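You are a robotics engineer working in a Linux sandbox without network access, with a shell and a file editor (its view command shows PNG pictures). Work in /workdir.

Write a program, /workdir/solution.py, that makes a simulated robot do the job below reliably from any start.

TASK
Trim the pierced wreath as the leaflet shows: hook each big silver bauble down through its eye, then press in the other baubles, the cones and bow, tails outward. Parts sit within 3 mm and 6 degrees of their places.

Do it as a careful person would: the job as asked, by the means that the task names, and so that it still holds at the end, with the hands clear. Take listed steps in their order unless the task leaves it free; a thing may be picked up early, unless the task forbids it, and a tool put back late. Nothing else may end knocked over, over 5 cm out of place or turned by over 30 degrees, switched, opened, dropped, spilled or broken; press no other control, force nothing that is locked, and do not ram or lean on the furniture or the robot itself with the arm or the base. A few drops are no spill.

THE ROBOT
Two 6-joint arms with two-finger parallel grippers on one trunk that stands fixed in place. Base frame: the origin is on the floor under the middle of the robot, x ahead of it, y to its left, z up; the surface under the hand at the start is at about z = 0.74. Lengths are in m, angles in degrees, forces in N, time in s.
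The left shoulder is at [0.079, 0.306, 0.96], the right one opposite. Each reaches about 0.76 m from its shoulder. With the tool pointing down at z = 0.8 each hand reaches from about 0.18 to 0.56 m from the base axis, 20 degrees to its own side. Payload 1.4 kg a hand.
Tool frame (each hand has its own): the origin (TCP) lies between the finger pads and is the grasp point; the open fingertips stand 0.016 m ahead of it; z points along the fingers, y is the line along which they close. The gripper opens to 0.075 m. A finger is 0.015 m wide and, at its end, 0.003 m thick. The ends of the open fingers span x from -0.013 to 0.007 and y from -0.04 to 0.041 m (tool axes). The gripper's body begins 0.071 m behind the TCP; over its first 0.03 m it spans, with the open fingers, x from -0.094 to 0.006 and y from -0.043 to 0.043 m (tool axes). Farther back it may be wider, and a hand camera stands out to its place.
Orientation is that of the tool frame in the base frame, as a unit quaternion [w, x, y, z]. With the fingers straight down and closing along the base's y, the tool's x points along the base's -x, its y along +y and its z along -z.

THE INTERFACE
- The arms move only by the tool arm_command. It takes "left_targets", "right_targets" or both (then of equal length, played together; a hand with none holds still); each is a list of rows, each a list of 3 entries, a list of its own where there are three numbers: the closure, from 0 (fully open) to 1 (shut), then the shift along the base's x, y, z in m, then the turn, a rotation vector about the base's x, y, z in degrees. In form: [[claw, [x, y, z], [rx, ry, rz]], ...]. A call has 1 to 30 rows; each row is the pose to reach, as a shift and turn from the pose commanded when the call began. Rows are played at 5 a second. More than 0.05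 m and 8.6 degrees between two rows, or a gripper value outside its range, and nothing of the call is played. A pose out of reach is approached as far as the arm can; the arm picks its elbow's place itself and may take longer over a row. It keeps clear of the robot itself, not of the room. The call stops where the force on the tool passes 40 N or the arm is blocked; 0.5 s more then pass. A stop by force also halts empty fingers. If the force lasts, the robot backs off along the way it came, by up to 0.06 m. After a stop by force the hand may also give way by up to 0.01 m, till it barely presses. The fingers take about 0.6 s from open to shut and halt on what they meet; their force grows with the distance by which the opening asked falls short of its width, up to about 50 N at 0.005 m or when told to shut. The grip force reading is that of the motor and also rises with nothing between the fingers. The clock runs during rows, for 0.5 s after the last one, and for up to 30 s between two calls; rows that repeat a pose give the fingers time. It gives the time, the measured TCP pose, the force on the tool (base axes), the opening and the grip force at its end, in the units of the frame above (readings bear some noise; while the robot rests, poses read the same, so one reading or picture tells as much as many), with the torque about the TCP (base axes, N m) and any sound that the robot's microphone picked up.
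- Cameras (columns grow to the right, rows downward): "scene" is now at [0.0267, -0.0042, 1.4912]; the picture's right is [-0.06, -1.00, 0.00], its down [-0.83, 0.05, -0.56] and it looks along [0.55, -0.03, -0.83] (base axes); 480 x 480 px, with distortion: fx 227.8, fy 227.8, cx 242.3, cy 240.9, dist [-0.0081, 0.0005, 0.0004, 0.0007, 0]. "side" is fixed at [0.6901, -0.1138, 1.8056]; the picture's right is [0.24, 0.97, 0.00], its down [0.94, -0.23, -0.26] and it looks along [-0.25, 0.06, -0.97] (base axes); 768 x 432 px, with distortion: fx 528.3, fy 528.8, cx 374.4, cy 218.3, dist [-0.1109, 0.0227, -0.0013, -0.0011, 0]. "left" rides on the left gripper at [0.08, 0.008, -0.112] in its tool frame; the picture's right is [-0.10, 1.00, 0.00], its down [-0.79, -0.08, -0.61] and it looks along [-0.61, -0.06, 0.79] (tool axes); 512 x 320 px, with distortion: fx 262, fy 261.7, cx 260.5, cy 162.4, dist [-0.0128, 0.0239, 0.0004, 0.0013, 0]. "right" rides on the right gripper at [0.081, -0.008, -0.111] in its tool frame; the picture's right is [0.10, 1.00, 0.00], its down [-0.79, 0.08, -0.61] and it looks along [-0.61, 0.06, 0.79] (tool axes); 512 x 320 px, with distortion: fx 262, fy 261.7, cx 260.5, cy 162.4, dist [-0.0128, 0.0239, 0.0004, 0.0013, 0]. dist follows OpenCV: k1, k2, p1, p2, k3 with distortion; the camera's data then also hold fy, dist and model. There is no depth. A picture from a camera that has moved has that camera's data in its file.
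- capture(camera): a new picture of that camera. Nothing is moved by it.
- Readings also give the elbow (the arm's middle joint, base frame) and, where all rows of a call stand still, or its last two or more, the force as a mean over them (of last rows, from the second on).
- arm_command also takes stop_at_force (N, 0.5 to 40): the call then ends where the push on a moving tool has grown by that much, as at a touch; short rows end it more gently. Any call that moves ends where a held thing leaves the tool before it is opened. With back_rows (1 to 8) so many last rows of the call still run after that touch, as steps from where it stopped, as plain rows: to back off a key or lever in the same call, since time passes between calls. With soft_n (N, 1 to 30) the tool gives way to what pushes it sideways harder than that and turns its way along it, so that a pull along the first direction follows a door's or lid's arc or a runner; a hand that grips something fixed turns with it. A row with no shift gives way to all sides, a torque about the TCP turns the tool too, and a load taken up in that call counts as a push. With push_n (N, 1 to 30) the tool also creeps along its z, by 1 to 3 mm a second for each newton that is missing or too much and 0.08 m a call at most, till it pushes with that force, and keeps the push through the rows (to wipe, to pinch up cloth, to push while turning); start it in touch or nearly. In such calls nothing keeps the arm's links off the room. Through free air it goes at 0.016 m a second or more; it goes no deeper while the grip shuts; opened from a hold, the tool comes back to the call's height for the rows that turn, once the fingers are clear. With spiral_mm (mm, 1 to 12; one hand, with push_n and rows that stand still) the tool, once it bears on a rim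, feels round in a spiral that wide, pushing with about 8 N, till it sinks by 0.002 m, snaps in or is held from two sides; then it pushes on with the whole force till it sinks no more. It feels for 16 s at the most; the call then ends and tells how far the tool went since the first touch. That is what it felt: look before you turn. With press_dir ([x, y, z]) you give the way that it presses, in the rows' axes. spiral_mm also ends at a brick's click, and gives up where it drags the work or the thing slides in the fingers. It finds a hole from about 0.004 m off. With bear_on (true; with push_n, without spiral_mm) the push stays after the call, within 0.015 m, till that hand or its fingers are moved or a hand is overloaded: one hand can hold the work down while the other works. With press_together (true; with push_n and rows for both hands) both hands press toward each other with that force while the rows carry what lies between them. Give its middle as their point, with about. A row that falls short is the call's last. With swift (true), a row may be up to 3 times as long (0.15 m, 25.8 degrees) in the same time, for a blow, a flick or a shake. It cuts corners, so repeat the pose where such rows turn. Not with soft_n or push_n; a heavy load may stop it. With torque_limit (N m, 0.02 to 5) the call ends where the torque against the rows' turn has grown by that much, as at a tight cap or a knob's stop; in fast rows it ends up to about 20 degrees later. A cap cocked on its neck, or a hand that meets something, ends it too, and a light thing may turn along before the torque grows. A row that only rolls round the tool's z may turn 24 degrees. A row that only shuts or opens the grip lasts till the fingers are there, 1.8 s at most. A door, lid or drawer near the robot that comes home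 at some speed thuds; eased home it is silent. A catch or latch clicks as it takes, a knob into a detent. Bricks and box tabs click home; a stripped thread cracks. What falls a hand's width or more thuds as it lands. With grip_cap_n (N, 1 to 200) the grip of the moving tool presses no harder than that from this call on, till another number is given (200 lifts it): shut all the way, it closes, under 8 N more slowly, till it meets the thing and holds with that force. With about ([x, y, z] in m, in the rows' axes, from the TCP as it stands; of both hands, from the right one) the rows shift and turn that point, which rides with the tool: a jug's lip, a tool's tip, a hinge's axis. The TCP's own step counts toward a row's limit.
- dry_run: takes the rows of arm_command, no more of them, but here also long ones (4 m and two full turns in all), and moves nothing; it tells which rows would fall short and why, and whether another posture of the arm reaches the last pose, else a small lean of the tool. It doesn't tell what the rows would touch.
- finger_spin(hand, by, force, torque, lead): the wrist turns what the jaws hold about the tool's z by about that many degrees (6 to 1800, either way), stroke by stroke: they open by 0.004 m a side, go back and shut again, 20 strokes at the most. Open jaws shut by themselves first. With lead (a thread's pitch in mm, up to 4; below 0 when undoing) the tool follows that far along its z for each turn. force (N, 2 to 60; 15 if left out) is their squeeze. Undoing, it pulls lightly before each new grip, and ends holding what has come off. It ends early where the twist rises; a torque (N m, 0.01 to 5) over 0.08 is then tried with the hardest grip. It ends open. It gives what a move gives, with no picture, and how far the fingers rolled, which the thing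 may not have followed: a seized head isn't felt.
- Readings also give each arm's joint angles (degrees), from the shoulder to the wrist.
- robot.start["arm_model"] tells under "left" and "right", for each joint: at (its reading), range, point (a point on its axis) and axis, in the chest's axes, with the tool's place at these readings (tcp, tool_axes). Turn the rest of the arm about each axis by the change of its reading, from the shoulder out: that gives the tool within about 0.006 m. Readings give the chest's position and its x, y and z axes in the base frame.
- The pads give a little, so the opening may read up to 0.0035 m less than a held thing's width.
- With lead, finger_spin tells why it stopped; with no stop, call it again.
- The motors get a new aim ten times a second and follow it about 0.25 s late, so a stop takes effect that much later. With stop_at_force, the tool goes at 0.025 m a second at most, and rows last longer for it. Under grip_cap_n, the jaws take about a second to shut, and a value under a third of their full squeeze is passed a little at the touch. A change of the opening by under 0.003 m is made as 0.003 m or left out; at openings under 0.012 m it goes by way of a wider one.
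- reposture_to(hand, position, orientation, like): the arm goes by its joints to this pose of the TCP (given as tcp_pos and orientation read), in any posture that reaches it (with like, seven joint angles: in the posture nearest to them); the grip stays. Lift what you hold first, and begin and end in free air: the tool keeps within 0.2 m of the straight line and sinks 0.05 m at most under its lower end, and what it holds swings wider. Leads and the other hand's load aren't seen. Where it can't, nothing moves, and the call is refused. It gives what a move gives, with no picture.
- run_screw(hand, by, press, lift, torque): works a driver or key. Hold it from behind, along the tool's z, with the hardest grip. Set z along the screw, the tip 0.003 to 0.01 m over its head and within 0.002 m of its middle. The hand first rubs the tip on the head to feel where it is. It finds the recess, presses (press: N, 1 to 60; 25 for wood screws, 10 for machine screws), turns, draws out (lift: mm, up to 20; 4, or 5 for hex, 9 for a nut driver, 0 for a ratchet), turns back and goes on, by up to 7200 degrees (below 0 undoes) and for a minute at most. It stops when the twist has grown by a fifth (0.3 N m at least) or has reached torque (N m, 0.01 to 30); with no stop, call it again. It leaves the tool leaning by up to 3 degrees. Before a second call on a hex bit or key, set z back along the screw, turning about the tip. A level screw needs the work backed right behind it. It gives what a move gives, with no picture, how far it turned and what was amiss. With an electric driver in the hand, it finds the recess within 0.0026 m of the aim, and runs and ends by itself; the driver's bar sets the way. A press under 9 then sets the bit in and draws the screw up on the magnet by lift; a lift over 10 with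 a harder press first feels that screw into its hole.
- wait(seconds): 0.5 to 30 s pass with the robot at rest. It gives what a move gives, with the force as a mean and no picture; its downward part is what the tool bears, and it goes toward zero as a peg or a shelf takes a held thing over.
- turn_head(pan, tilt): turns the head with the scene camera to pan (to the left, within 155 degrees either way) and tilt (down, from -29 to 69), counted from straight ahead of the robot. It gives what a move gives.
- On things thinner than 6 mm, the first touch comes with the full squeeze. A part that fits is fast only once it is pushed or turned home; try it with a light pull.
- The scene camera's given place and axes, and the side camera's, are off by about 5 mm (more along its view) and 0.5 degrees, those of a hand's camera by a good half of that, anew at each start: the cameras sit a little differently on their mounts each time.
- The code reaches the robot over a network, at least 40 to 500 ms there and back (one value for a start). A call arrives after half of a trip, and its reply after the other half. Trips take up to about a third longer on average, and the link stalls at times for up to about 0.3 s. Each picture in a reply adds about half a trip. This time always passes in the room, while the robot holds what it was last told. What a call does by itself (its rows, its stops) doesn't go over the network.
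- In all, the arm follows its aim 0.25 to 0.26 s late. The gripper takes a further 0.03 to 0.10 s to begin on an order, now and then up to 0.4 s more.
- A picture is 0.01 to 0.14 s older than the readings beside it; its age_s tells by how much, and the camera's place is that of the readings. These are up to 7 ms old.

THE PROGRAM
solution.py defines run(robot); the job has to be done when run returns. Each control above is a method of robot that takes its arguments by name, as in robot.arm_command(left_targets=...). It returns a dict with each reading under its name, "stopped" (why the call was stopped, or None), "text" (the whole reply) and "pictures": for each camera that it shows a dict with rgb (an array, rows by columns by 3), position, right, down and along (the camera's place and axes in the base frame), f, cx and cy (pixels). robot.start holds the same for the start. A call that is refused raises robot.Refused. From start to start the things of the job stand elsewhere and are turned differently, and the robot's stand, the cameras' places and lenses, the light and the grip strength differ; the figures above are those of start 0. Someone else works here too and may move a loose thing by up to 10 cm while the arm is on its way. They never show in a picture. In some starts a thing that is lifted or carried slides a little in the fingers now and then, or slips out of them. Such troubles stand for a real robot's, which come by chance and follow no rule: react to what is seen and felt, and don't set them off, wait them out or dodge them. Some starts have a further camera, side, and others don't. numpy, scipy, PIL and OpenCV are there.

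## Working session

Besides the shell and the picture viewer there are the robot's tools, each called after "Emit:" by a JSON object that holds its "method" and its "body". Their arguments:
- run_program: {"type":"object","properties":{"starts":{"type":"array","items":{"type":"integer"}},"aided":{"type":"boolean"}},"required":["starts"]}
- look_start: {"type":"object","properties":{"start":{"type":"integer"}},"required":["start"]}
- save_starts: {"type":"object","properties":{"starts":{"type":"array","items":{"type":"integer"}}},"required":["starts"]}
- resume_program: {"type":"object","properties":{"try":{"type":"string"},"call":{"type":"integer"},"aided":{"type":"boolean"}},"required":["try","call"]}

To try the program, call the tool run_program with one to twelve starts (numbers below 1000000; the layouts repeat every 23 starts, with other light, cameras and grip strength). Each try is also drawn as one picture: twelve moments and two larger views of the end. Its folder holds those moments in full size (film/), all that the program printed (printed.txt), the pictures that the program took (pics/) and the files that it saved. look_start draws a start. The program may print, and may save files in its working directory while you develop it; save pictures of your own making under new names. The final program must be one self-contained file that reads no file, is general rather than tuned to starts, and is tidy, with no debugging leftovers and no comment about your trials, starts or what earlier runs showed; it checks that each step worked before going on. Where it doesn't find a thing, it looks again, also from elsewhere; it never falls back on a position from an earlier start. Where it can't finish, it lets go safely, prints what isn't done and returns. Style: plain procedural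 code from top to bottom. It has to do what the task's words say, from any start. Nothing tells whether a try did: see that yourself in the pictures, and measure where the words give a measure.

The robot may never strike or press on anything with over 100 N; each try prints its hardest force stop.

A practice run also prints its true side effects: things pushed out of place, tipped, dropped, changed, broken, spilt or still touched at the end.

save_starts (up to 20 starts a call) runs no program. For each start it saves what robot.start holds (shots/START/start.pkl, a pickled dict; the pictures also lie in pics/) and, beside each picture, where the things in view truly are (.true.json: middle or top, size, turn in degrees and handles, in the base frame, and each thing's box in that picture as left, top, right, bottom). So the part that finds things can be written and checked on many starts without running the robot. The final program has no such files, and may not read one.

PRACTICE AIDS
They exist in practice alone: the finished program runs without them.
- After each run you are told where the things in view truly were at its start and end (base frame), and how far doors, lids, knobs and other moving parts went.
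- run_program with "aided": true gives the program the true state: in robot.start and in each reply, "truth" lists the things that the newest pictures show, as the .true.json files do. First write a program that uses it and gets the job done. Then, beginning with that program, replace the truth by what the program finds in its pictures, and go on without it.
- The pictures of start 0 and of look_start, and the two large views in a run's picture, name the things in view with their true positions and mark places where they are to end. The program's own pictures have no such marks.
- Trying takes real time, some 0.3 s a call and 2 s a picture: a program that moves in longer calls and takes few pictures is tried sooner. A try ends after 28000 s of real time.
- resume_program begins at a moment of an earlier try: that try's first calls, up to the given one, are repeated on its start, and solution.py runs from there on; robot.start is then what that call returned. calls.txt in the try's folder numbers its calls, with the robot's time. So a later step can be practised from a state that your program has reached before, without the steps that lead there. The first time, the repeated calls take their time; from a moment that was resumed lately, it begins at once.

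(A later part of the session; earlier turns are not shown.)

```bash
cd /workdir && cat src/b_wreath.py
```

```text
# ---------------------------------------------------------------- pictures

def project(view, points, T=None):
    """Pixels of points as seen by the view's camera, or by that camera at the pose T."""
    local = carry(inverse(view.pose if T is None else T), points)
    depth = np.maximum(local[..., 2], 0.005)
    x, y = np.clip(local[..., 0] / depth, -2, 2), np.clip(local[..., 1] / depth, -2, 2)
    k1, k2, p1, p2 = view.dist[:4]
    r2 = x * x + y * y
    radial = 1 + r2 * (k1 + r2 * k2)
    bent = np.stack([x * radial + 2 * p1 * x * y + p2 * (r2 + 2 * x * x),
                     y * radial + 2 * p2 * x * y + p1 * (r2 + 2 * y * y)], -1)
    return bent * view.focal + view.centre


def rays(view, pixels):
    K = np.array([[view.focal[0], 0, view.centre[0]], [0, view.focal[1], view.centre[1]], [0, 0, 1]])
    flat = cv2.undistortPoints(np.array(pixels, float).reshape(-1, 1, 2), K, view.dist)[:, 0]
    return unit(np.c_[flat, np.ones(len(flat))] @ view.pose[:3, :3].T)


def sample(image, pixels):
    grid = pixels.astype(np.float32).reshape(len(pixels), -1, 2)
    values = cv2.remap(image, grid, None, cv2.INTER_LINEAR, borderMode=cv2.BORDER_REPLICATE)
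    return values.reshape(pixels.shape[:-1] + image.shape[2:])


def gripper_pieces(gap):
    """The gripper as convex sets of corners in the tool frame."""
    finger = FINGER_POINTS[:, :3] + [0, gap / 2, 0]
    halves = [finger[finger[:, 2] > -0.032], finger[finger[:, 2] < -0.03]]
    slide = np.array(list(itertools.product((-0.098, 0.012), (-0.045, 0.045), (-0.085, -0.055))))
    return halves + [half * [1, -1, 1] for half in halves] + [slide]


def blot(view, pieces, grow):
    mask = np.zeros(view.rgb.shape[:2], np.uint8)
    for corners in pieces:
        cv2.fillConvexPoly(mask, cv2.convexHull(np.round(project(view, corners)).astype(np.int32)), 1)
    return cv2.dilate(mask, np.ones((2 * grow + 1, 2 * grow + 1), np.uint8))


def make_view(picture, arm=None):
    view = Record(rgb=picture["rgb"].astype(np.float32) + 12, dist=np.array(picture.get("dist", np.zeros(5)), float),
                  focal=np.array([picture["f"], picture.get("fy", picture["f"])]),
                  centre=np.array([picture["cx"], picture["cy"]]), arm=arm, cues={})
    view.free = np.pad(np.ones(np.array(view.rgb.shape[:2]) - 6, np.float32), 3)
    if arm is None:
        axes = np.stack([picture["right"], picture["down"], picture["along"]], 1)
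        view.pose = pose(picture["position"], Rotation.from_matrix(axes).as_matrix())
    else:
        view.q, view.lean, view.tool = arm.q, backlash(arm), tool_of(arm)
        view.pose, view.rgb = view.tool @ mount(arm), view.rgb * arm.gains
        view.free *= 1 - blot(view, [carry(view.tool, piece) for piece in gripper_pieces(arm.gap)], 5)
        arm.view = view
    return view


def look(arm=None):
    """A new picture from an arm's camera, or from the head."""
    name = arm.name if arm else "scene"
    return make_view(world.robot.capture(camera=name)["pictures"][name], arm)


def in_sight(eye, points, spheres):
    """Whether no sphere stands between the eye and each point."""
    if not len(spheres):
        return np.ones(points.shape[:-1], bool)
    sight, offsets = points - eye, spheres[:, :3] - eye
    along = unit(sight) @ offsets.T
    aside = (offsets ** 2).sum(1) - along ** 2
    return ~((aside < spheres[:, 3] ** 2) & (along > 0) & (along < norm(sight)[..., None])).any(-1)


def seen(view, points, T=None):
    return sample(view.free, project(view, points, T)[:, None])[:, 0] > 0.99


def table_map(view, T, low, high, cell):
    """The picture laid flat on the xy-plane of the frame T, and where it shows that plane."""
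    x, y = np.meshgrid(np.arange(low[0], high[0], cell), np.arange(low[1], high[1], cell), indexing="ij")
    pixels = project(view, carry(T, np.stack([x, y, 0 * x], -1)))
    return sample(view.rgb, pixels), sample(view.free, pixels) > 0.99


def standpoints(arm, target, near, far, slant=60 * DEG):
    """Joint angles and camera poses from which the target shows above the fingers."""
    count = 4000
    lean = np.arccos(random.uniform(np.cos(slant), 1, count))
    sight = turn(2, random.uniform(-np.pi, np.pi, count)) @ turn(1, np.pi - lean)
    squint = turn(0, -random.uniform(13, 23, count) * DEG) @ turn(1, random.uniform(-22, 22, count) * DEG)
    cameras = sight @ turn(2, random.uniform(-np.pi, np.pi, count)) @ squint
    cameras[:, :3, 3] = target - sight[:, :3, 2] * random.uniform(near, far, count)[:, None]
    q = joints_for(arm, cameras @ inverse(mount(arm)))
    reached = joint_room(q) > 4 * DEG
    return q[reached], cameras[reached]


def look_from_best(arm, q, merit, room=0.02):
    """Go to the best of the given joint angles that is safe, and take a picture."""
    merit = merit - 0.15 * norm((q - arm.q) * [1.5, 1.5, 1, 0.6, 0.6, 0.4])
    for batch in np.array_split(np.argsort(-merit), len(q) // 12 + 1):
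        for i in batch[room_at(arm, q[batch]) > room] if len(batch) else ():
            try:
                travel(arm, q[i])
                return look(arm)
            except Trouble as trouble:
                print(trouble)
    raise Trouble(f"the {arm.name} arm has no place to look from")


# ---------------------------------------------------------------- the wreath

# The leaflet's plan: each place's kind and its angle on the circle of holes, the bow at the bottom.
PLACES = [("silver", -28.48), ("silver", -151.51), ("silver", 82.46), ("hook", -9.3), ("hook", -170.84),
          ("hook", 101.79), ("red", 54.95), ("red", -56), ("red", -124), ("gold", 12.43), ("gold", 167.5),
          ("gold", 123.54), ("cone", 33.58), ("cone", 145.46), ("bow", -90)]
HOLE_CIRCLE, OUTER_RIM, INNER_RIM, RIM_ROUNDING, CHAMFER = 0.112, 0.1369, 0.0869, 0.0026, 0.0017
WREATH_COLOUR = np.array([170, 181, 123])
BORES = {"silver": 0.0178, "red": 0.0056, "gold": 0.0056, "cone": 0.0022, "bow": 0.0022, "hook": 0.0015}


def greenness(rgb):
    return np.log(rgb) @ np.array([-0.75, 1, -0.25], np.float32)


def wreath_outline(eye):
    """Points on the edges of the wreath's top, their tangents, weights and bores, for an eye in its frame."""
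    edges = []
    for radius, side, count in ((OUTER_RIM, 1, 180), (INNER_RIM, -1, 120)):
        out = polar(1, np.arange(count) * 2 * np.pi / count)
        core = out * (radius - side * RIM_ROUNDING) - UP * RIM_ROUNDING
        slope = np.arctan2(-side * ((eye - core) * out).sum(1), (eye - core)[:, 2])
        angle = np.where(slope > 0, np.pi / 2 - slope, 0.9)[:, None]
        edges.append((core + RIM_ROUNDING * (out * side * np.sin(angle) + UP * np.cos(angle)),
                      side * np.cross(UP, out), np.where(slope > 0.15, 1, 0.3), np.full(count, radius)))
    for kind, angle in PLACES:
        count, chamfer = {"silver": 32, "red": 16, "gold": 16}.get(kind, 8), CHAMFER * (kind != "silver")
        out = polar(1, np.arange(count) * 2 * np.pi / count)
        throat = polar(HOLE_CIRCLE, angle * DEG, -chamfer) + out * BORES[kind]
        covered = ((eye - throat) * out).sum(1) > (eye - throat)[:, 2]
        edges.append((throat + covered[:, None] * chamfer * (out + UP), np.cross(out, UP),
                      np.full(count, 1 if count > 8 else 0.7), np.full(count, BORES[kind])))
    return [np.concatenate(column) for column in zip(*edges)]


def edge_profiles(image, pixels, normals, reach):
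    """Colours just inside and outside of each pixel, as it slides by half pixels along its normal."""
    slide = np.arange(-reach - 2, reach + 2.01, 0.5)
    line = pixels[:, None] + normals[:, None] * slide[:, None]
    across = normals[:, None, ::-1] * [-0.7, 0.7]
    profile = (sample(image, line - across) + sample(image, line) + sample(image, line + across)) / 3
    smooth = (profile[:, :-3] + profile[:, 1:-2] + profile[:, 2:-1] + profile[:, 3:]) / 4
    return slide[4:-4], smooth[:, :-5], smooth[:, 5:], profile[:, 4:-4]


def strongest(slide, strength, merit):
    """Where along each profile the best peak of strength lies, how strong it is and its merit."""
    peak = np.zeros(strength.shape, bool)
    peak[:, 1:-1] = (strength[:, 1:-1] >= strength[:, 2:]) & (strength[:, 1:-1] >= strength[:, :-2])
    i, j = np.arange(len(peak)), np.clip((merit * peak).argmax(1), 1, len(slide) - 2)
    before, at, after = strength[i, j - 1], strength[i, j], strength[i, j + 1]
    between = np.clip((before - after) / np.minimum(before - 2 * at + after, -1e-6), -1, 1)
    return slide[j] + 0.25 * between, at, (merit * peak)[i, j]


SMALL_STEPS = np.vstack([np.zeros(6), np.eye(6) * 1e-5])


def fit_wreath(view, camera, reaches, spread):
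    """Refine the camera's pose in the wreath's frame; gives it, its information and the share of edges met."""
    prior, stiffness = camera, np.diag(np.repeat(spread, 3) ** -2.0)
    covers = placed(inverse(world.wreath), part_spheres()) + [0, 0, 0, 0.003]
    for held in world.parts:
        if held.holder:
            T = camera @ inverse(view.pose) @ tool_of(held.holder) @ held.in_hand
            covers = np.vstack([covers, placed(T, held.shape.spheres) + [0, 0, 0, 0.004]])
    for reach in reaches:
        points, tangents, weights, bores = wreath_outline(camera[:3, 3])
        use = seen(view, points, camera) & in_sight(camera[:3, 3], points, covers) & ((bores > 0.003) | (reach < 4))
        if use.sum() < 40:
            return camera, None, 0.0
        points, tangents, weights, bores = points[use], tangents[use], weights[use], bores[use]
        pixels = project(view, points, camera)
        normals = unit(project(view, points + tangents * 1e-4, camera) - pixels)[:, ::-1] * [-1, 1]
        slide, inside, outside, _ = edge_profiles(view.rgb, pixels, normals, reach)
        step = (inside - outside) / inside.mean((1, 2), keepdims=True)
        strength = np.where(bores[:, None] > 0.05, norm(step) / 1.7, step.mean(2))
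        merit = np.minimum(strength, 0.3 + 0.1 * strength) * (greenness(inside) > 0.06)
        offset, strength, merit = strongest(slide, strength, merit * np.exp(-0.5 * (slide / reach) ** 2))
        found, trust = pixels + normals * offset[:, None], weights * np.minimum(strength / 0.2, 1) * (merit > 0.05)
        for _ in range(3):
            misses = ((project(view, points, nudged(camera, SMALL_STEPS)) - found) * normals).sum(-1)
            miss, J = misses[0], (misses[1:] - misses[0]).T / 1e-5
            weighted = J.T * trust / (1 + (4 * miss / reach) ** 2) / 0.5
            information = weighted @ J
            camera = nudged(camera, -np.linalg.solve(information + stiffness,
                                                     weighted @ miss + stiffness @ difference(camera, prior)))
    met = (merit > 0.05) & (np.abs(miss) < 0.8)
    shares = [np.average(met[group], weights=weights[group]) if group.sum() > 7 else 0.0
              for group in (bores > 0.05, bores < 0.05)]
    return camera, information, min(shares)


def centre_on_green(view, camera, span):
    """Shift the camera in the wreath's frame till the green ring lies where it should."""
    cell, size = 0.003, 0.15
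    colours, shown = table_map(view, view.pose @ inverse(camera), [-size - span] * 2, [size + span] * 2, cell)
    green, light = (greenness(colours) > 0.08) & shown, np.log(colours).mean(2)
    if green.sum() < 50:
        return camera
    green &= light > np.median(light[green]) - 0.35
    radius = np.hypot(*np.meshgrid(*[np.arange(-size, size, cell)] * 2))
    ring = np.where((radius > INNER_RIM) & (radius < OUTER_RIM), 1, -0.5 * ((radius > 0.07) & (radius < size)))
    match = cv2.matchTemplate(np.where(green, 1, -0.5 * shown).astype(np.float32), ring.astype(np.float32),
                              cv2.TM_CCORR)
    return shifted(camera, np.r_[span - cell * np.array(np.unravel_index(match.argmax(), match.shape)), 0])


def spins_of_holes(view, camera, span):
    """The camera turned about the wreath's axis so that dark spots lie on its holes, likeliest first."""
    angles = np.arange(0, 360, 0.5)
    pixels = project(view, polar(np.arange(0.095, 0.128, MM), angles[:, None] * DEG), camera)
    colours = sample(view.rgb, pixels)
    light = np.log(colours).mean(2)
    shown = ((sample(view.free, pixels) > 0.99) & (greenness(colours) > 0.03)).mean(1) > 0.6
    dark = np.clip(np.percentile(light, 75, axis=1) - light[:, 12:21].mean(1), 0, 0.5) * shown
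    pattern = np.zeros(len(angles))
    for kind, angle in PLACES:
        away = (angles - angle + 180) % 360 - 180
        bump = np.exp(-0.5 * (away / 1.6) ** 2) - 0.4 * np.exp(-0.5 * (away / 4) ** 2)
        pattern += {"silver": 0, "hook": 0.1, "cone": 0.4, "bow": 0.4}.get(kind, 1) * bump
    shifts = np.arange(-2 * span, 2 * span + 1)
    match = np.array([dark @ np.roll(pattern, shift) for shift in shifts])
    peaks = [i for i in np.argsort(-match) if match[i] == match[max(i - 6, 0):i + 7].max()]
    return [turn(2, -shifts[i] * 0.5 * DEG) @ camera for i in peaks[:4]]


def search_wreath(view, span):
    """The camera's pose in the wreath's frame where the wreath may lie up to span off and turned any way."""
    spread = (0.02, 3 * DEG)
    camera = centre_on_green(view, inverse(world.wreath) @ view.pose, span)
    camera = fit_wreath(view, camera, (14, 9, 6), spread)[0]
    return max((fit_wreath(view, spun, (6, 4, 3, 2, 2), spread) for spun in spins_of_holes(view, camera, 180)),
               key=lambda fit: fit[2])


def levelled(T, height):
    return pose([*T[:2, 3], height]) @ turn(2, heading(T[:3, 0]))


def glance_at_wreath():
    """Find the wreath roughly in the head camera's picture."""
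    if world.wreath is None:
        world.wreath = pose([0.45, 0, WREATH_TOP])
    for pan, tilt in ((0, 60), (15, 52), (-15, 66)):
        take_readings(world.robot.turn_head(pan=pan, tilt=tilt))
        view = look()
        camera = centre_on_green(view, inverse(world.wreath) @ view.pose, 0.3)
        T = levelled(view.pose @ inverse(camera), WREATH_TOP)
        colours, _ = table_map(view, T, (-0.15, -0.15), (0.15, 0.15), 0.005)
        if (greenness(colours) > 0.08).mean() > 0.22:
            world.wreath = T
            return view
    raise Trouble("the wreath is not to be seen")


# ---------------------------------------------------------------- calibration

WREATH_SPREAD = np.array([0.05, 0.05, 0.0003, 0.0005, 0.0005, 0.2])
READING_NOISE = np.repeat([0.35 * MM, 0.06 * DEG], 3)


def predicted_cameras(arm, q, lean, unknowns, wreath):
    """Camera poses in the wreath's frame for sets of unknowns: the arm's errors and a nudge of the wreath."""
    errors = unknowns[..., None, :-6]
    return inverse(nudged(wreath, unknowns[..., None, -6:])) @ true_tool(arm, q, lean, errors) @ mount(arm, errors)


def solve_errors(views, wreath):
    """Fit both arms' errors and the wreath's pose to views of the wreath; gives each arm's covariance."""
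    arms, size = list(world.arms.values()), len(ERROR_MEAN)
    mean, spread = np.r_[ERROR_MEAN, ERROR_MEAN, np.zeros(6)], np.r_[ERROR_SPREAD, ERROR_SPREAD, WREATH_SPREAD]
    x = np.r_[arms[0].errors, arms[1].errors, difference(world.wreath, wreath)]
    columns = {arm.name: np.r_[k * size:(k + 1) * size, 2 * size:2 * size + 6] for k, arm in enumerate(arms)}
    for rounds in range(6):
        normal, gradient = np.diag(spread ** -2), (x - mean) / spread ** 2
        for arm in arms:
            own, c = [view for view in views if view.arm is arm], columns[arm.name]
            if not own:
                continue
            q, lean, cameras, weights = (np.array([getattr(view, key) for view in own])
                                         for key in ("q", "lean", "camera", "weight"))
            trials = x[c] + np.vstack([np.zeros(len(c)), np.eye(len(c)) * 1e-6])
            misses = difference(predicted_cameras(arm, q, lean, trials, wreath), cameras)
            J = np.moveaxis(misses[1:] - misses[0], 0, -1) / 1e-6
            if rounds > 1:
                weights = weights / (1 + np.einsum("ni,nij,nj->n", misses[0], weights, misses[0]) / 15)[:, None, None]
            normal[np.ix_(c, c)] += np.einsum("nia,nib->ab", J, weights @ J)
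            gradient[c] += np.einsum("nia,nij,nj->a", J, weights, misses[0])
        x = x - np.linalg.solve(normal, gradient)
    for arm in arms:
        arm.errors = x[columns[arm.name][:size]]
    world.wreath = nudged(wreath, x[-6:])
    return {name: np.linalg.inv(normal)[np.ix_(c, c)] for name, c in columns.items()}


def sensitivity(arm, q):
    """The camera poses expected at the joint angles q, and how they change with the unknowns."""
    unknowns = np.r_[arm.errors, np.zeros(6)]
    trials = unknowns + np.vstack([np.zeros(len(unknowns)), np.eye(len(unknowns)) * 1e-6])
    cameras = predicted_cameras(arm, q, 0.0, trials, world.wreath)
    return cameras[0], np.moveaxis(difference(cameras[1:], cameras[0]), 0, -1) / 1e-6


def sight_wreath(arm, covariance, rough):
    """Look at the wreath from where it tells most about the arm's errors; None if it is not made out."""
    targets = carry(world.wreath, polar(0.03 if rough else 0.08, random.uniform(0, 2 * np.pi, 4000)))
    near, far, slant = (0.3, 0.4, 40) if rough else (0.2, 0.32, 55)
    q, cameras = (column[:200] for column in standpoints(arm, targets, near, far, slant * DEG))
    J = sensitivity(arm, q)[1] / (2 * READING_NOISE[:, None])
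    gain = np.linalg.slogdet(np.eye(6) + J @ covariance @ np.swapaxes(J, 1, 2))[1]
    ring = carry(world.wreath, polar(HOLE_CIRCLE, np.arange(0, 360, 10) * DEG))
    shown = np.array([seen(arm.view, ring, camera).mean() for camera in cameras])
    view = look_from_best(arm, q, gain * np.minimum(shown / (0.8 if rough else 0.55), 1) ** 3, 0.04 if rough else 0.02)
    view.camera, information, share = search_wreath(view, 0.06)
    if share < 0.5:
        return None
    view.weight = np.linalg.inv(2 * np.linalg.inv(information + np.eye(6)) + np.diag(READING_NOISE ** 2))
    return view


def surprise(view, covariance):
    expected, J = sensitivity(view.arm, view.q[None])
    miss = difference(view.camera, expected[0])
    return miss @ np.linalg.solve(J[0] @ covariance @ J[0].T + np.linalg.inv(view.weight), miss)


def balance_colours(arm, views):
    """Take the cast out of an arm's camera, by the colour in which it shows the wreath's top."""
    ring, colours = polar(0.097, np.arange(0, 360, 3) * DEG), []
    for view in views:
        if view.arm is arm:
            colours += list(sample(view.rgb, project(view, ring, view.camera)[None])[0, seen(view, ring, view.camera)])
    arm.gains = (arm.gains * WREATH_COLOUR / np.median(colours, 0)).astype(np.float32)


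def calibrate():
    """Learn the arms' errors from pictures of the wreath, which has to lie still meanwhile."""
    left, right = world.arms.values()
    left.errors, right.errors = ERROR_MEAN.copy(), ERROR_MEAN.copy()
    glance_at_wreath()
    views, guess = [], world.wreath
    covariances = solve_errors(views, guess)
    for arm, total in ((left, 11), (right, 23), (left, 24)):
        park(other_arm(arm))
        misses = 0
        while len(views) < total:
            view = sight_wreath(arm, covariances[arm.name], sum(v.arm is arm for v in views) < 3)
            if view and not views:
                guess = world.wreath = levelled(view.pose @ inverse(view.camera), WREATH_TOP)
            if view and surprise(view, covariances[arm.name]) < 80:
                views, misses = views + [view], 0
                covariances = solve_errors(views, guess)
            elif (misses := misses + 1) == 3:
                raise Trouble("the wreath is not where it was")
    park(left)
    for arm in (left, right):
        balance_colours(arm, views)
    return views
```

```bash
cd /workdir && cat src/c_room.py src/e_fit.py
```

```text
# ---------------------------------------------------------------- the table

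LEAFLET_LEAN = 29 * DEG
LEAFLET_SIZE = np.array([0.155, 0.212])
BOARD_TOP = 0.7675
BOARDS = {"left": ([-0.035, 0.29], np.array([0.1205, 0.0705])), "right": ([-0.012, -0.295], np.array([0.1505, 0.0705]))}


def fit_plate(views, centre, lean, size, span, cell):
    """Shift and turn a light rectangle about the vertical till its outline has the most contrast."""
    along = np.linspace(-0.95, 0.95, 16)[:, None]
    sides = [(np.array(normal), np.array(normal[::-1])) for normal in ((1, 0), (-1, 0), (0, 1), (0, -1))]
    edge = np.vstack([(normal + along * tangent) * size for normal, tangent in sides])
    out = np.repeat([normal for normal, _ in sides], len(along), 0) * 1.2 * cell
    outline = carry(lean, np.c_[np.vstack([edge - out, edge + out]), np.zeros(2 * len(edge))])
    steps = np.arange(-span, span + cell / 2, cell)
    shifts = np.array(list(itertools.product(steps, steps, [0])))
    best = (-np.inf, centre)
    for angle in steps[::2] / 0.35:
        T = centre @ turn(2, angle)
        merit = np.zeros(len(shifts))
        for view in views:
            pixels = project(view, carry(T, outline) + shifts[:, None])
            inside, outside = np.split(np.log(sample(view.rgb, pixels).sum(-1)), 2, 1)
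            shown = np.minimum(*np.split(sample(view.free, pixels), 2, 1))
            merit += (np.clip(inside - outside, -0.1, 0.3) * shown).sum(1)
        best = max(best, (merit.max(), shifted(T, shifts[merit.argmax()])), key=lambda pair: pair[0])
    return best[1]


def find_leaflet(view):
    """The leaflet leans back behind the wreath; the space behind it is kept clear of too."""
    lean = turn(1, LEAFLET_LEAN - np.pi / 2) @ pose([LEAFLET_SIZE[0], 0, 0])
    foot = pose([world.wreath[0, 3] + 0.21, world.wreath[1, 3], TABLE])
    foot = fit_plate([view], foot, lean, LEAFLET_SIZE, 0.08, 0.005)
    world.boxes["leaflet"] = (foot @ lean @ pose([0, 0, -0.06]), np.r_[LEAFLET_SIZE + 0.008, 0.068])


def find_board(name, overview, views):
    """The perforated board on one side of the wreath."""
    beside, size = BOARDS[name]
    top = pose([*world.wreath[:2, 3] + beside, BOARD_TOP])
    top = fit_plate([overview], top, np.eye(4), size, 0.08, 0.005)
    top = fit_plate(views, top, np.eye(4), size, 0.014, 0.002)
    world.boxes[name] = (shifted(top, -0.03 * UP), np.r_[size + 0.001, 0.03])


def survey(arm):
    """Pictures that show each spot on the arm's side of the table at least twice."""
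    side, middle = np.sign(arm.shoulder[1]), world.wreath[:3, 3]
    spots = np.array([[middle[0] + x, middle[1] + side * y, TABLE] for x in np.arange(-0.23, 0.33, 0.03)
                      for y in np.arange(-0.03, 0.54, 0.03)])
    spots = spots[(distance_to_wreath(spots) > 0) & (distance_to_box(spots, world.boxes["leaflet"]) > 0)]
    wanted, views = np.full(len(spots), 2.0), []
    while len(views) < 10 and (wanted > 0).mean() > 0.04:
        targets = spots[random.choice(len(spots), 4000, p=(wanted + 0.01) / (wanted + 0.01).sum())]
        q, cameras = (column[:200] for column in standpoints(arm, targets, 0.27, 0.42, 50 * DEG))
        merit = np.array([np.minimum(shown_well(arm.view, spots, camera), wanted).sum() for camera in cameras])
        views.append(look_from_best(arm, q, 6 * merit / merit.max()))
        wanted = np.maximum(wanted - shown_well(views[-1], spots, views[-1].pose), 0)
    return views


def shown_well(view, spots, camera):
    sight = camera[:3, 3] - spots
    passing = spots + sight * ((TRUNK[0][2, 3] - TABLE) / sight[:, 2:])
    return (seen(view, spots, camera) & (norm(sight) < 0.48) & (unit(sight)[:, 2] > 0.6)
            & (distance_to_box(passing, TRUNK) > 0.01)) * 1.0


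# ---------------------------------------------------------------- fitting shapes to pictures

VIEW_NOISE = np.array([0.7, 0.7, 0.4])


def between(value, low, high):
    return np.clip((value - low) / (high - low), 0, 1)


def cue(view, name):
    """How much each pixel looks like one of the parts' materials, from 0 to 1."""
    if name not in view.cues:
        R, G, B = np.log(cv2.GaussianBlur(view.rgb, (0, 0), 0.7)).transpose(2, 0, 1)
        light = cv2.GaussianBlur(np.log(view.rgb.mean(2)), (0, 0), 0.6)
        if name == "wire":
            box = np.ones((5, 5), np.uint8)
            ridges = [cv2.morphologyEx(light, way, box) for way in (cv2.MORPH_TOPHAT, cv2.MORPH_BLACKHAT)]
            likeness = between(np.maximum(*ridges), 0.05, 0.2)
        elif name == "cone":
            rough = np.clip(np.abs(light - cv2.GaussianBlur(light, (0, 0), 1.8)) * 2000, 0, 255).astype(np.uint8)
            likeness = (between(cv2.medianBlur(rough, 5) / 2000, 0.007, 0.025) * between(light, 5.2, 4.7)
                        * between(R - G, 0.19, 0.29) * between(R - G, 0.7, 0.55) * between(R + B - 2 * G, -0.25, -0.1))
        else:
            likeness = {"red": between(R + B - 2 * G, 0.25, 0.9),
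                        "bow": between(R + B - 2 * G, 0.18, 0.4),
                        "gold": between(G - B, 0.4, 0.58) * between(R - G, 0.08, 0.16) * between(R - G, 0.7, 0.55),
                        "bead": between(B - R, 0.2, 0.55),
                        "stem": between(G - 0.85 * R - 0.15 * B, -0.04, 0.08),
                        "silver": between(B - R, -0.35, -0.15) * between(light, 4.3, 4.8)}[name]
        view.cues[name] = (likeness * view.free).astype(np.float32)
    return view.cues[name]


def unhidden(eye, points, spheres):
    """Whether none of the spheres and no fixed thing stands between the eye and each point."""
    steps = np.array([1, 5, 10, 16, 24, 34, 48, 70, 100, 140])[:, None] * MM
    on_the_way = points[..., None, :] + unit(eye - points)[..., None, :] * steps
    return distance_to_room(on_the_way.reshape(-1, 3), spheres).reshape(on_the_way.shape[:-1]).min(-1) > 0


def outline(shape, view, T):
    """Points on the outline of a shape at the pose T, their normals in the picture and their pieces' numbers."""
    hulls, rows = [], []
    for piece in shape.solids:
        pixels = project(view, carry(T, piece))
        ring = cv2.convexHull(pixels.astype(np.float32), returnPoints=False)[:, 0]
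        ring = np.r_[ring, ring[0]]
        sides = np.diff(pixels[ring], axis=0)
        normals, run = unit(sides)[:, ::-1] * [1, -1], np.r_[0, np.cumsum(norm(sides))]
        at = np.arange(1, run[-1], max(2, run[-1] / 80))
        side = np.searchsorted(run, at) - 1
        share = ((at - run[side]) / norm(sides)[side])[:, None]
        rows.append((piece[ring[side]] * (1 - share) + piece[ring[side + 1]] * share, normals[side]))
        hulls.append((normals, (normals * pixels[ring[:-1]]).sum(1)))
    for wire in shape.wires:
        rows.append((wire, unit(np.gradient(project(view, carry(T, wire)), axis=0))[:, ::-1] * [1, -1]))
    points, normals = (np.concatenate(column) for column in zip(*rows))
    pieces = np.repeat(np.arange(len(rows)), [len(row[0]) for row in rows])
    pixels, outer = project(view, carry(T, points)), np.ones(len(points), bool)
    for k, (sides, limits) in enumerate(hulls):
        outer &= (pieces == k) | ((pixels @ sides.T - limits).max(1) > 1.2)
    return points[outer], normals[outer], pieces[outer]


def find_edges(part, view, T, reach):
    """Match the visible outline of a part at the pose T to edges and thin lines in the picture."""
    shape = part.shape
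    points, normals, pieces = outline(shape, view, T)
    if len(points):
        shown = seen(view, carry(T, points)) & unhidden(view.pose[:3, 3], carry(T, points), part_spheres(part))
        points, normals, pieces = points[shown], normals[shown], pieces[shown]
    if len(points) < 8:
        return None
    pixels = project(view, carry(T, points))
    slide, inside, outside, middle = edge_profiles(view.rgb, pixels, normals, reach + 1.5)
    light = middle.mean((1, 2))[:, None]
    strength = norm(inside - outside)[:, 3:-3] / light / 1.7
    merit = np.minimum(strength, 0.12 + 0.2 * strength) / 0.15
    for name in set(shape.materials) - {"silver", "wire"}:
        own = np.array(shape.materials)[pieces] == name
        if own.any():
            _, within, beyond, _ = edge_profiles(cue(view, name), pixels[own], normals[own], reach + 1.5)
            merit[own] *= np.clip(2 * (within[:, 2:-4] - beyond[:, 4:-2]), 0.05, 1)
    wire = pieces >= len(shape.solids)
    before, after, on = inside[wire, :-6], outside[wire, 6:], middle[wire, 3:-3]
    strength[wire] = (norm(2 * on - before - after) - 0.8 * norm(before - after)) / light[wire] / 3.4
    merit[wire] = np.clip(strength[wire], 0, 0.1 + 0.2 * strength[wire]) / 0.1
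    slide = slide[3:-3]
    offset, _, merit = strongest(slide, strength, merit * np.exp(-0.5 * (slide / reach) ** 2))
    return Record(view=view, points=points, normals=normals, pieces=pieces, trust=np.minimum(merit, 1),
                  found=pixels + normals * offset[:, None])


def edge_misses(edges, T):
    return ((project(edges.view, carry(T, edges.points)) - edges.found) * edges.normals).sum(-1)


def fit_part(part, views, T, stiffness, reaches=(8, 5, 3, 2, 2), prior=None):
    """Refine a part's pose on its outline in the views, in each of which it may be shifted or swollen a little."""
    prior, count = T if prior is None else prior, len(part.shape.materials)
    for reach in reaches:
        matches = [edges for view in views if (edges := find_edges(part, view, T, reach))]
        slips = np.zeros((len(matches), 3))
        for _ in range(3):
            normal, gradient, couplings = stiffness.copy(), stiffness @ difference(T, prior), []
            for edges, slip in zip(matches, slips):
                misses = edge_misses(edges, nudged(T, SMALL_STEPS))
                J = np.c_[(misses[1:] - misses[0]).T / 1e-5, edges.normals, edges.pieces < len(part.shape.solids)]
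                edges.miss = misses[0] + J[:, 6:] @ slip
                weighted = J.T * edges.trust / (1 + (2.5 * edges.miss / reach) ** 2)
                H, g = weighted @ J, weighted @ misses[0]
                own = np.linalg.inv(H[6:, 6:] + np.diag(VIEW_NOISE ** -2))
                normal += H[:6, :6] - H[:6, 6:] @ own @ H[6:, :6]
                gradient += g[:6] - H[:6, 6:] @ own @ g[6:]
                couplings.append((own, H[6:, :6], g[6:]))
            step = -np.linalg.solve(normal, gradient)
            T, slips = nudged(T, step), [-own @ (g + H @ step) for own, H, g in couplings]
    met, expected = np.zeros((2, count))
    for edges in matches:
        met += np.bincount(edges.pieces, (edges.trust > 0.2) & (np.abs(edges.miss) < 1.2), count)
        expected += np.bincount(edges.pieces, minlength=count)
    return Record(pose=T, covariance=np.linalg.inv(normal), met=met, expected=expected, matches=matches, slips=slips)


def probe_merit(shape, views, T):
    """How well the colours agree with the shape at each of the poses T."""
    merit = np.zeros(len(T))
    for view in views:
        centres = project(view, T[:, None, :3, 3])
        radius = shape.core * view.focal[0] / norm(T[0, :3, 3] - view.pose[:3, 3])
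        for name, points, weight in shape.probes:
            pixels = project(view, carry(T, points))
            likeness = cv2.GaussianBlur(cv2.dilate(cue(view, name), np.ones((1 + 2 * (name == "wire"),) * 2)), (0, 0), 1)
            counted = norm(pixels - centres) > radius if norm(points).min() > shape.core else 1
            merit += weight * (sample(likeness - 0.3 * view.free, pixels) * counted).mean(1)
    sunk = np.maximum(TABLE - 0.002 - (carry(T, shape.spheres[:, :3])[..., 2] - shape.spheres[:, 3]).min(1), 0)
    return merit / len(views) - sunk / 0.02


def likely_poses(shape, views, centre, spread):
    """A few distinct poses near a centre that agree best with the colours in the views."""
    T = pose(centre + random.normal(size=(12000, 3)) * spread / 2, Rotation.random(12000, random).as_matrix())
    merit = probe_merit(shape, views, T)
    for keep, angle in ((150, 14), (80, 10), (40, 7), (20, 5), (12, 3), (6, 0)):
        marks, chosen = carry(T, shape.marks), []
        for i in np.argsort(-merit)[:600]:
            if len(chosen) < keep and (norm(marks[chosen] - marks[i]).max(-1, initial=0) > 0.006).all():
                chosen.append(i)
        T = T[chosen]
        if not angle:
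            return T
        steps = random.normal(size=(len(T), 2400 // keep, 6)) * np.repeat([spread * angle / 14, angle * DEG], 3)
        trials = nudged(T[:, None], steps * (np.arange(steps.shape[1]) > 0)[:, None])
        merits = probe_merit(shape, views, trials.reshape(-1, 4, 4)).reshape(len(T), -1)
        T, merit = trials[np.arange(len(T)), merits.argmax(1)], merits.max(1)


def votes(shape, views, centres):
    """How well a blob of the shape's colour and size shows at each centre, over the views that can see it."""
    around = polar(1, np.arange(8) * np.pi / 4)[:, :2]
    total, count = np.zeros((2, len(centres)))
    for view in views:
        pixels, distance = project(view, centres), norm(centres - view.pose[:3, 3])
        shown = seen(view, centres)
        if shown.any():
            shown[shown] = unhidden(view.pose[:3, 3], centres[shown] + UP * shape.core / 2, world.clutter)
        offsets = around * (shape.core * view.focal[0] / distance)[:, None, None]
        likeness = cv2.GaussianBlur(cue(view, shape.materials[0]), (0, 0), 1.5)
        inner, middle, outer = (sample(likeness, pixels[:, None] + k * offsets).mean(1) for k in (0.3, 0.65, 1.5))
        weight = shown * np.minimum(0.3 / distance, 1.5) ** 2
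        total, count = total + weight * ((inner + middle) / 2 - shape.apart * outer), count + weight
    return total / (count + 0.3)


def grid(low, high, cell):
    return np.stack(np.meshgrid(*map(np.arange, low, high, [cell] * 3), indexing="ij"), -1).reshape(-1, 3)


def spring(shift, angle):
    return np.diag(np.repeat([shift, angle], 3) ** -2.0)


def rim_votes(shape, views, centres):
    """How well the rim of a ball shows around each of a set of centres that lie close together."""
    middle, total = centres.mean(0), np.zeros(len(centres))
    for view in views:
        sight = middle - view.pose[:3, 3]
        across = unit(np.cross(sight, view.pose[:3, 0]))
        rim = polar(shape.radius, np.arange(36) * 10 * DEG) @ [across, np.cross(unit(sight), across), 0 * across]
        rim = project(view, middle + rim / np.sqrt(1 - (shape.radius / norm(sight)) ** 2)) - project(view, middle[None])
        pixels = project(view, centres)[:, None] + rim * (norm(sight) / norm(centres - view.pose[:3, 3]))[:, None, None]
        image = np.log(view.rgb) / 0.1 if shape.kind == "silver" else cue(view, shape.kind)[..., None] * 3
        image = cv2.GaussianBlur(image, (0, 0), 1.0)
        step = (sample(image, pixels - 1.5 * unit(rim)) - sample(image, pixels + 1.5 * unit(rim))).reshape(len(pixels), 36, -1)
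        total += (np.minimum(norm(step), 1) * sample(view.free, pixels)).mean(1)
    return total


def search_part(part, views, centre):
    """The best fit of a part that lies near a centre, turned any way."""
    shape, spread = part.shape, part.shape.core / 4
    centres = grid(centre - 0.024, centre + 0.024, 0.004)
    centre = centres[votes(shape, views, centres).argmax()]
    if shape.radius:
        for span in (0.021, 0.004):
            centres = grid(centre - span, centre + span, max(span / 9, MM))
            centre, spread = centres[rim_votes(shape, views, centres).argmax()], 0
    fits = [fit_part(part, views, T, spring(0.005, 0.2), (5, 3, 2)) for T in likely_poses(shape, views, centre, spread)]
    return max(fits, key=lambda fit: (fit.met - 0.4 * fit.expected) @ shape.importance)
```

```bash
cd /workdir && cat shp.py t1.py off.py rec.py solution.py build.py; for k in v/par_*.json; do echo $k; cat $k; echo; done
```

```text
# development: parametric shapes and a fitter that also adjusts their dimensions
from off import *
from crops import crop
def ball(n):
    k=np.arange(n)+.5; z=1-2*k/n; return polar(np.sqrt(1-z*z),k*2.399963,z)
def lathe(profile,n=24):
    return np.vstack([polar(r,np.arange(n)*2*np.pi/n,z) for r,z in profile])
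def rbox(half,r):
    b=ball(150); return np.sign(b)*(np.array(half)-r)+b*r
def seg(a,b,n): return np.linspace(a,b,n)
def small(p): return [ball(800)*p['r'],lathe([(p['nr'],-19),(p['nr'],-p['nl'])])],[]
def cone(p):
    return [lathe([(p['r0'],p['zb']),(p['r1'],-10),(p['r2'],-4),(p['r3'],3),(p['r4'],10),(p['r5'],17),(p['r6'],22),(1.5,p['zt'])]),lathe([(p['sr'],-15),(p['sr'],p['zs']+1.3),(p['sr']-1,p['zs'])],12)],[]
def big(p):
    T=turn(1,114*DEG); a=np.linspace(.5,2*np.pi-.5,24)
    ring=np.stack([0*a,p['rr']*np.sin(a),p['rc']-p['rr']*np.cos(a)],1)
    return [ball(800)*p['r'],carry(T,lathe([(p['cr'],28),(p['cr'],p['cl'])]))],[carry(T,ring)]
def hook(p):
    return [rbox([p['bx'],p['by'],p['bz']],p['br'])],[seg([-p['lx'],0,p['zb']],[-p['lx2'],0,-p['ll']],18),seg([p['sx'],0,p['zb']],[p['sx2'],0,-p['sl']],9)]
def bow(p):
    loop=[]
    for k in range(6):
        y,z=p[f'y{k}'],p[f'z{k}']
        loop+=[[p[f'f{k}'],y,z],[-p[f'b{k}'],y+p[f'd{k}'],z]]
    loop=np.array(loop)
    A,B,Cc,Dd,N=[[p['ax'],p['ay'],p['az']],[p['bx'],p['by'],p['az']],[p['cx'],p['cy'],p['cz']],[p['dx'],p['dy'],p['cz']],[p['nx'],p['ny'],p['cz']]]
    M=(np.array(A)+B)/2
    half=[loop,np.array([A,Cc,N,M]),np.array([B,Dd,N,M])]
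    return [x-[8,0,0] for x in [rbox([p['kx'],p['ky'],p['kz']],p['kr'])+[p['ko'],0,0],lathe([(p['sr'],-6),(p['sr'],p['zs']+1.3),(p['sr']-1,p['zs'])],12)]+half+[h*[1,-1,1] for h in half]],[]
PAR=dict(red=dict(r=20,nr=4.75,nl=32),gold=dict(r=21,nr=4.75,nl=32),
 cone=dict(r0=9,r1=11.5,r2=13,r3=12.8,r4=11.2,r5=8,r6=5,zb=-15,zt=25,sr=2,zs=-35),
 silver=dict(r=28.5,cr=4,cl=36,rr=5,rc=41.5),
 hook=dict(bx=5.7,by=4,bz=5.7,br=1.5,lx=8,lx2=8,sx=8,sx2=8,zb=-3,ll=37,sl=16),
 bow=dict(ko=0,kx=8.5,ky=7,kz=7,kr=3,sr=2,zs=-29,ax=8,ay=0,az=-5,bx=5,by=8,cx=56,cy=14,cz=-7,dx=47,dy=32,nx=43,ny=19,
   **{f'{n}{k}':v for k,row in enumerate([(7,3,5,6,0),(22,11,8,12,0),(34,12,11,17,-2),(39,5,12,19,-3),(34,-3,11,17,-2),(7,-3,5,6,0)]) for n,v in zip('yzfbd',row)}))
MK=dict(red=small,gold=small,cone=cone,silver=big,hook=hook,bow=bow)
KIND={'big eyed bauble':'silver','beaded wreath hook':'hook','capless red bauble':'red','capless gold bauble':'gold','stemmed pine cone':'cone','velvet bow':'bow'}
def make(kind,p=None):
    a,b=MK[kind](p or PAR[kind]); return Record(kind=kind,solids=[x*MM for x in a],wires=[x*MM for x in b])
def draw(v,shape,T,half=.045,size=240):
    c,M=crop(v,T[:3,3],half,size)
    f=lambda P:np.round((project(v,carry(T,P))@M[:,:2].T+M[:,2])*16).astype(np.int32)
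    for s in shape.solids: cv2.polylines(c,[cv2.convexHull(f(s))],True,(0,255,0),1,cv2.LINE_AA,4)
    for w in shape.wires:
        for u in f(w): cv2.circle(c,tuple(u),12,(255,0,0),-1,cv2.LINE_AA,4)
    return c
if 0:
    ims=[]
    for s in (1,5,9,12,7):
        D=load(f'runs/015_start{s}')
        for v,i in zip(D['close'],D['idx']):
            t=D['truth'][i]
            if 'bow' in t['name']:
                T=pose(t['centre'])@turn(2,t['yaw']*DEG)@turn(2,-np.pi/2)@pose([-.019,0,.006])
                ims.append(draw(v,make('bow'),T,.055,300))
    save('v/a.png',sheet(ims,5))
def full(kind,p=None):
    s=make(kind,p); L=lambda a,b,n:np.linspace(a,b,n)*MM; p=p or PAR[kind]
    s.apart=.7; s.radius=p.get('r',0)*MM
    if kind in('red','gold'):
        s.materials=[kind]*2; s.core=.0235; s.importance=np.array([.2,1]); s.marks=np.array([[0,0,-.032]])
        s.probes=[(kind,L([0,0,-25],[0,0,-31],4),1)]; s.spheres=np.array([[0,0,0,21],[0,0,-23,5],[0,0,-28,5]])*MM
    if kind=='cone':
        s.materials=['cone','stem']; s.core=.013; s.importance=np.array([.3,1]); s.marks=np.array([[0,0,-.035]])
        s.probes=[('cone',lathe([(7,-12),(10,0),(7,12),(1,21)],5)*MM,1),('stem',L([0,0,-18],[0,0,-34],6),1)]
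        s.spheres=np.array([[0,0,-5,12.5],[0,0,4,12.5],[0,0,14,9],[0,0,21,4],[0,0,-20,2],[0,0,-26,2],[0,0,-33,2]])*MM
    if kind=='silver':
        s.materials=['silver','silver','wire']; s.core=.031; s.importance=np.array([.1,.5,1]); s.marks=s.wires[0][[12]]
        s.probes=[('wire',np.vstack([s.wires[0][::2],carry(turn(1,114*DEG),L([0,0,32],[0,0,36],3))]),1)]; s.spheres=np.array([[0,0,0,28.5],[29,0,-13,4],[38,0,-17,2]])*MM
    if kind=='hook':
        s.materials=['bead','wire','wire']; s.core=.008; s.importance=np.array([.5,1,1]); s.marks=np.array([s.wires[0][-1],s.wires[1][-1]])
        s.probes=[('bead',np.array([[x,0,z] for x in(-4.5,4.5) for z in(-5,5)])*MM,.7),('wire',s.wires[0][3::2],1),('wire',s.wires[1][3::2],.4)]
        s.spheres=np.vstack([[[x,0,z,.004] for x in(-.003,.003) for z in(-.003,.003)],np.c_[np.vstack(s.wires)[::2],np.full(14,.0007)]])
    if kind=='bow':
        s.materials=['bow','stem']+['bow']*6; s.core=.032; s.importance=np.ones(8); s.marks=np.array([[0,0,-.027],[.05,0,0]])
        P=np.array([[0,0,0],[-3,20,4],[6,33,5],[-13,30,5],[18,8,-5],[32,14,-5],[48,15,-5],[43,27,-5]])*MM; P=np.vstack([P,P[1:]*[1,-1,1]])
        P=P-[.008,0,0]; s.probes=[('bow',P,2),('stem',L([-8,0,-13],[-8,0,-25],4),.3)]; s.spheres=np.r_[np.c_[P,np.full(len(P),.002)],[[-.008,0,-.025,.002]]]
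    return s
import os,json
for k in PAR:
    if os.path.exists(f'/workdir/v/par_{k}.json'): PAR[k].update(json.load(open(f'/workdir/v/par_{k}.json')))
from shp import *
import time
def setup(D):
    world.floor=TABLE
    world.parts=[Record(kind=KIND[t['name']],pose=pose(t['centre']),shape=Record(spheres=np.array([[0,0,0,min(t['size'])/2*.9 if 'bow' not in t['name'] else .012]])),holder=None) if t['name'] in KIND else None for t in D['truth']]
    P=list(world.parts); world.parts=[p for p in P if p]; return P
if __name__=='__main__':
    out={}
    for s in (1,2,5,7,9,10,12,20):
        D=load(f'runs/015_start{s}'); P=setup(D)
        for i,(p,t) in enumerate(zip(P,D['truth'])):
            if not p or p.kind not in sys.argv[1].split(','): continue
            V=[v for v,k in zip(D['close'],D['idx']) if k==i]
            if not V: continue
            old=p.shape; p.shape=full(p.kind); t0=time.time()
            f=search_part(p,V,np.array(t['centre'])); T=f.pose
            ax=T[:3,2] if p.kind!='silver' else (T@turn(1,114*DEG))[:3,2]
            print(s,i,p.kind,'tilt %d/%.1f'%(t['tilt'],np.arccos(ax[2])/DEG),(T[:3,3]-t['centre'])*1e3,f.met.astype(int),f.expected.astype(int),'%.1fs'%(time.time()-t0))
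            out[s,i]=(p.kind,T,[draw(v,p.shape,T,{'hook':.04,'bow':.06,'silver':.05}.get(p.kind,.04),200) for v in V]); p.shape=old
    for k in sys.argv[1].split(','): pickle.dump({a:b[1] for a,b in out.items() if b[0]==k},open(f'v/fit_{k}.pkl','wb'))
    save('v/a.png',sheet([c for o in out.values() for c in o[2]][:64],8))
import pickle,glob,sys,cv2,numpy as np
import core as C, rec
from core import *
from lib import save,sheet,truth
np.set_printoptions(precision=2,suppress=True,linewidth=200)
def load(d):
    D=pickle.load(open(d+'/views.pkl','rb'))
    world.arms.clear()
    for name,side in(('left',1),('right',-1)):
        park=np.array([55*side,-12,100,75,0,0])*DEG
        world.arms[name]=Record(name=name,shoulder=np.array([.06,.3*side,.96]),errors=D['errors'][name],q=park,gap=.075,park=park,aim=park,lag_bias=np.zeros(6),lag_scale=np.ones(6),gains=np.ones(3,np.float32))
    world.wreath=D['wreath']; world.boxes=dict(D['boxes']); world.parts=[]
    for k in D:
        if isinstance(D[k],list) and D[k] and isinstance(D[k][0],dict) and 'rgb' in D[k][0]: D[k]=[rec.unpackview(v,C) for v in D[k]]
    for v in D['cal']: v.tool=true_tool(v.arm,v.q,v.lean); v.pose=v.tool@mount(v.arm)
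    if not hasattr(D['cal'][0],'gains'):
        for a in world.arms.values():
            balance_colours(a,D['cal'])
            for k in ('survey','close'):
                for v in D.get(k,[]):
                    if v.arm is a: v.rgb=v.rgb*a.gains
    dz=WREATH_TOP-world.wreath[2,3]
    if dz<-.002:
        for k in ('cal','survey','close'):
            for v in D.get(k,[]):
                v.pose=shifted(v.pose,dz*UP)
                if v.arm: v.tool=shifted(v.tool,dz*UP)
        world.wreath=shifted(world.wreath,dz*UP)
        for a in world.arms.values(): a.errors=a.errors.copy(); a.errors[17]+=dz
        for k in ('left','right'):
            if k in world.boxes: world.boxes[k]=(shifted(world.boxes[k][0],dz*UP),world.boxes[k][1])
    return D
def img(v,g=.8): return (255*np.clip((v.rgb-12)/255,0,1)**g).astype(np.uint8)
def mosaic(V,z,res=.001,lo=(-.25,-.6),hi=(.35,.55)):
    T=pose([*world.wreath[:2,3],z]); A=[]
    for v in V:
        c,s=table_map(v,T,lo,hi,res); 
        x,y=np.meshgrid(np.arange(lo[0],hi[0],res),np.arange(lo[1],hi[1],res),indexing='ij'); P=carry(T,np.stack([x,y,0*x],-1))
        sight=v.pose[:3,3]-P; w=s*(unit(sight)[...,2]/norm(sight))**8*((-sight@v.pose[:3,2])>.1)
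        A.append((c,w))
    M=sum(c*w[...,None] for c,w in A)/(sum(w for c,w in A)[...,None]+1e-9)
    return np.ascontiguousarray(np.clip(M-12,0,255).astype(np.uint8)[::-1,::-1])
# development wrapper: records every call and reply
import pickle,time,cv2,numpy as np
class Rec:
    def __init__(s,robot): s.robot=robot; s.start=robot.start; s.Refused=robot.Refused; s.log=[]; s.truth=robot.start.get('truth'); s.n=0
    def __getattr__(s,name):
        f=getattr(s.robot,name)
        def g(**kw):
            r=f(**kw); s.n+=1
            if r.get('truth'): s.truth=r['truth']
            s.last=r
            return r
        return g
def packview(v):
    d={k:x for k,x in vars(v).items() if k not in('rgb','free','arm') and isinstance(x,(np.ndarray,float,int,str))}
    d['gains']=v.arm.gains if v.arm else np.ones(3,np.float32); d['rgb']=cv2.imencode('.png',np.clip(v.rgb/d['gains']-11.5,0,255).astype(np.uint8))[1]; d['free']=cv2.imencode('.png',v.free.astype(np.uint8))[1]; d['arm']=v.arm.name if v.arm else None
    return d
def unpackview(d,C):
    v=C.Record(**d); v.cues={}; v.rgb=(cv2.imdecode(d['rgb'],1).astype(np.float32)+12)*d.get('gains',np.float32(1)); v.free=cv2.imdecode(d['free'],0).astype(np.float32); v.arm=C.world.arms.get(d['arm']); return v
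import sys,time,pickle; sys.path.insert(0,'/workdir')
import core as C, rec
from core import *
np.set_printoptions(precision=2,suppress=True,linewidth=200)
def run(robot):
    R=world.robot=rec.Rec(robot); t0=time.time()
    TR={}
    def note():
        for t in R.truth:
            old=[k for k in TR if k[0]==t['name'] and norm(np.array(k[1])-t['centre'])<.012]
            for k in old: del TR[k]
            TR[t['name'],tuple(t['centre'])]=t
    start_arms()
    for a in world.arms.values(): park(a)
    find_leaflet(glance_at_wreath())
    for k in range(3):
        try: V=calibrate(); break
        except Trouble as t:
            print(t)
            for a in world.arms.values(): park(a)
    lk=C.look
    def l2(arm=None):
        v=lk(arm); note(); return v
    C.look=l2
    S=[C.look()]
    for a in world.arms.values():
        s=survey(a); S+=s; park(a); find_board(a.name,S[0],s)
    world.floor=TABLE+.03
    T=[t for t in TR.values() if 'pierced' not in t['name']]
    world.clutter=np.array([[*t['centre'],max(t['size'])/2] for t in T]+[[*(world.wreath[:3,3]+[.32,-.45,.02]),.07]])
    CU=[]; idx=[]
    for a in world.arms.values():
        for i,t in enumerate(T):
            p=np.array(t['centre'])
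            if (p[1]>world.wreath[1,3])!=(a.name=='left'): continue
            dirs=[]
            for k in range(2 if 'capless' in t['name'] else 4):
                q,cams=standpoints(a,p,.15,.3,55*DEG)
                if not len(q): continue
                d=unit(cams[:,:3,3]-p); m=-norm(cams[:,:3,3]-p)/.04
                for e in dirs: m=m+2*np.minimum(np.arccos(np.clip(d@e,-1,1)),.8)
                try: v=look_from_best(a,q,m,.012)
                except Trouble as e: print(e); continue
                dirs.append(unit(v.pose[:3,3]-p)); CU.append(v); idx.append(i)
        park(a)
    pickle.dump(dict(cal=[rec.packview(v) for v in V],survey=[rec.packview(v) for v in S],close=[rec.packview(v) for v in CU],idx=idx,truth=T,wreath=world.wreath,boxes=world.boxes,errors={n:a.errors for n,a in world.arms.items()}),open('views.pkl','wb'))
    print('W',len(T),len(CU),time.time()-t0,time.process_time())
import glob
def source(): return ''.join(open(f).read() for f in sorted(glob.glob('/workdir/src/[a-z]_*.py')))
if __name__=='__main__':
    open('/workdir/core.py','w').write(source())
v/par_bow.json
{"ko": 0.23848853304717682, "kx": 9.879298775294236, "ky": 7.021388608736895, "kz": 7, "kr": 3, "sr": 2.1272363165993706, "zs": -31.65582042424087, "ax": 4.10329510616007, "ay": 0.22609467824937768, "az": -5, "bx": 9.563200214966601, "by": 14.753358118859783, "cx": 52.046332122396855, "cy": 14.006887296943754, "cz": -5.80072625122213, "dx": 43.94958429014731, "dy": 34.2026242863291, "nx": 40.77636792835004, "ny": 21.992605688383296, "y0": 8.59270576965301, "z0": 6.6108256618234895, "f0": 1.000854458796308, "b0": 11.228092787937072, "d0": 5.820439458053956, "y1": 25.657800623409468, "z1": 11.125805085533196, "f1": 12.65302029194105, "b1": 16.29903088485712, "d1": 0.1961831382313937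, "y2": 35.092967084986604, "z2": 9.139164313541222, "f2": 14.49767296275554, "b2": 20.856022400660784, "d2": 0.23049463263328646, "y3": 36.24920972164934, "z3": 0.15834310814118369, "f3": 14.956542236774288, "b3": 21.320380432138887, "d3": 1.3089167616032469, "y4": 31.84821517668556, "z4": -6.827207326930755, "f4": 13.210585941044739, "b4": 18.271951343233052, "d4": -0.13108727595222858, "y5": 5.5435208508033575, "z5": -2.305136615924355, "f5": 8.560022612500658, "b5": 8.238229946700805, "d5": 0.216784618067427}
v/par_cone.json
{"r0": 8.921410058399774, "r1": 12.275799675884754, "r2": 13.518001774303464, "r3": 13.317406992804127, "r4": 11.598019604564941, "r5": 8.282215901479193, "r6": 4.945436874032627, "zb": -15, "zt": 25, "sr": 2.1063039061798774, "zs": -34.81923060797421}
v/par_gold.json
{"r": 20.893142662301138, "nr": 5.255658230767519, "nl": 30.734507787482773}
v/par_hook.json
{"bx": 6.155837056139573, "by": 3.9503766581457014, "bz": 6.181707300234508, "br": 1.7275696771094922, "lx": 9.017294158585727, "lx2": 8.939867303582517, "sx": 8.946766457301488, "sx2": 8.931257320826822, "zb": -3, "ll": 37, "sl": 16}
v/par_red.json
{"r": 20.202788934015995, "nr": 5.019197110380203, "nl": 30.8867600869819}
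v/par_silver.json
{"r": 28.451464051237917, "cr": 4.742709812866621, "cl": 34.92162642978337, "rr": 5.43846312658127, "rc": 40.834165257522706}
```

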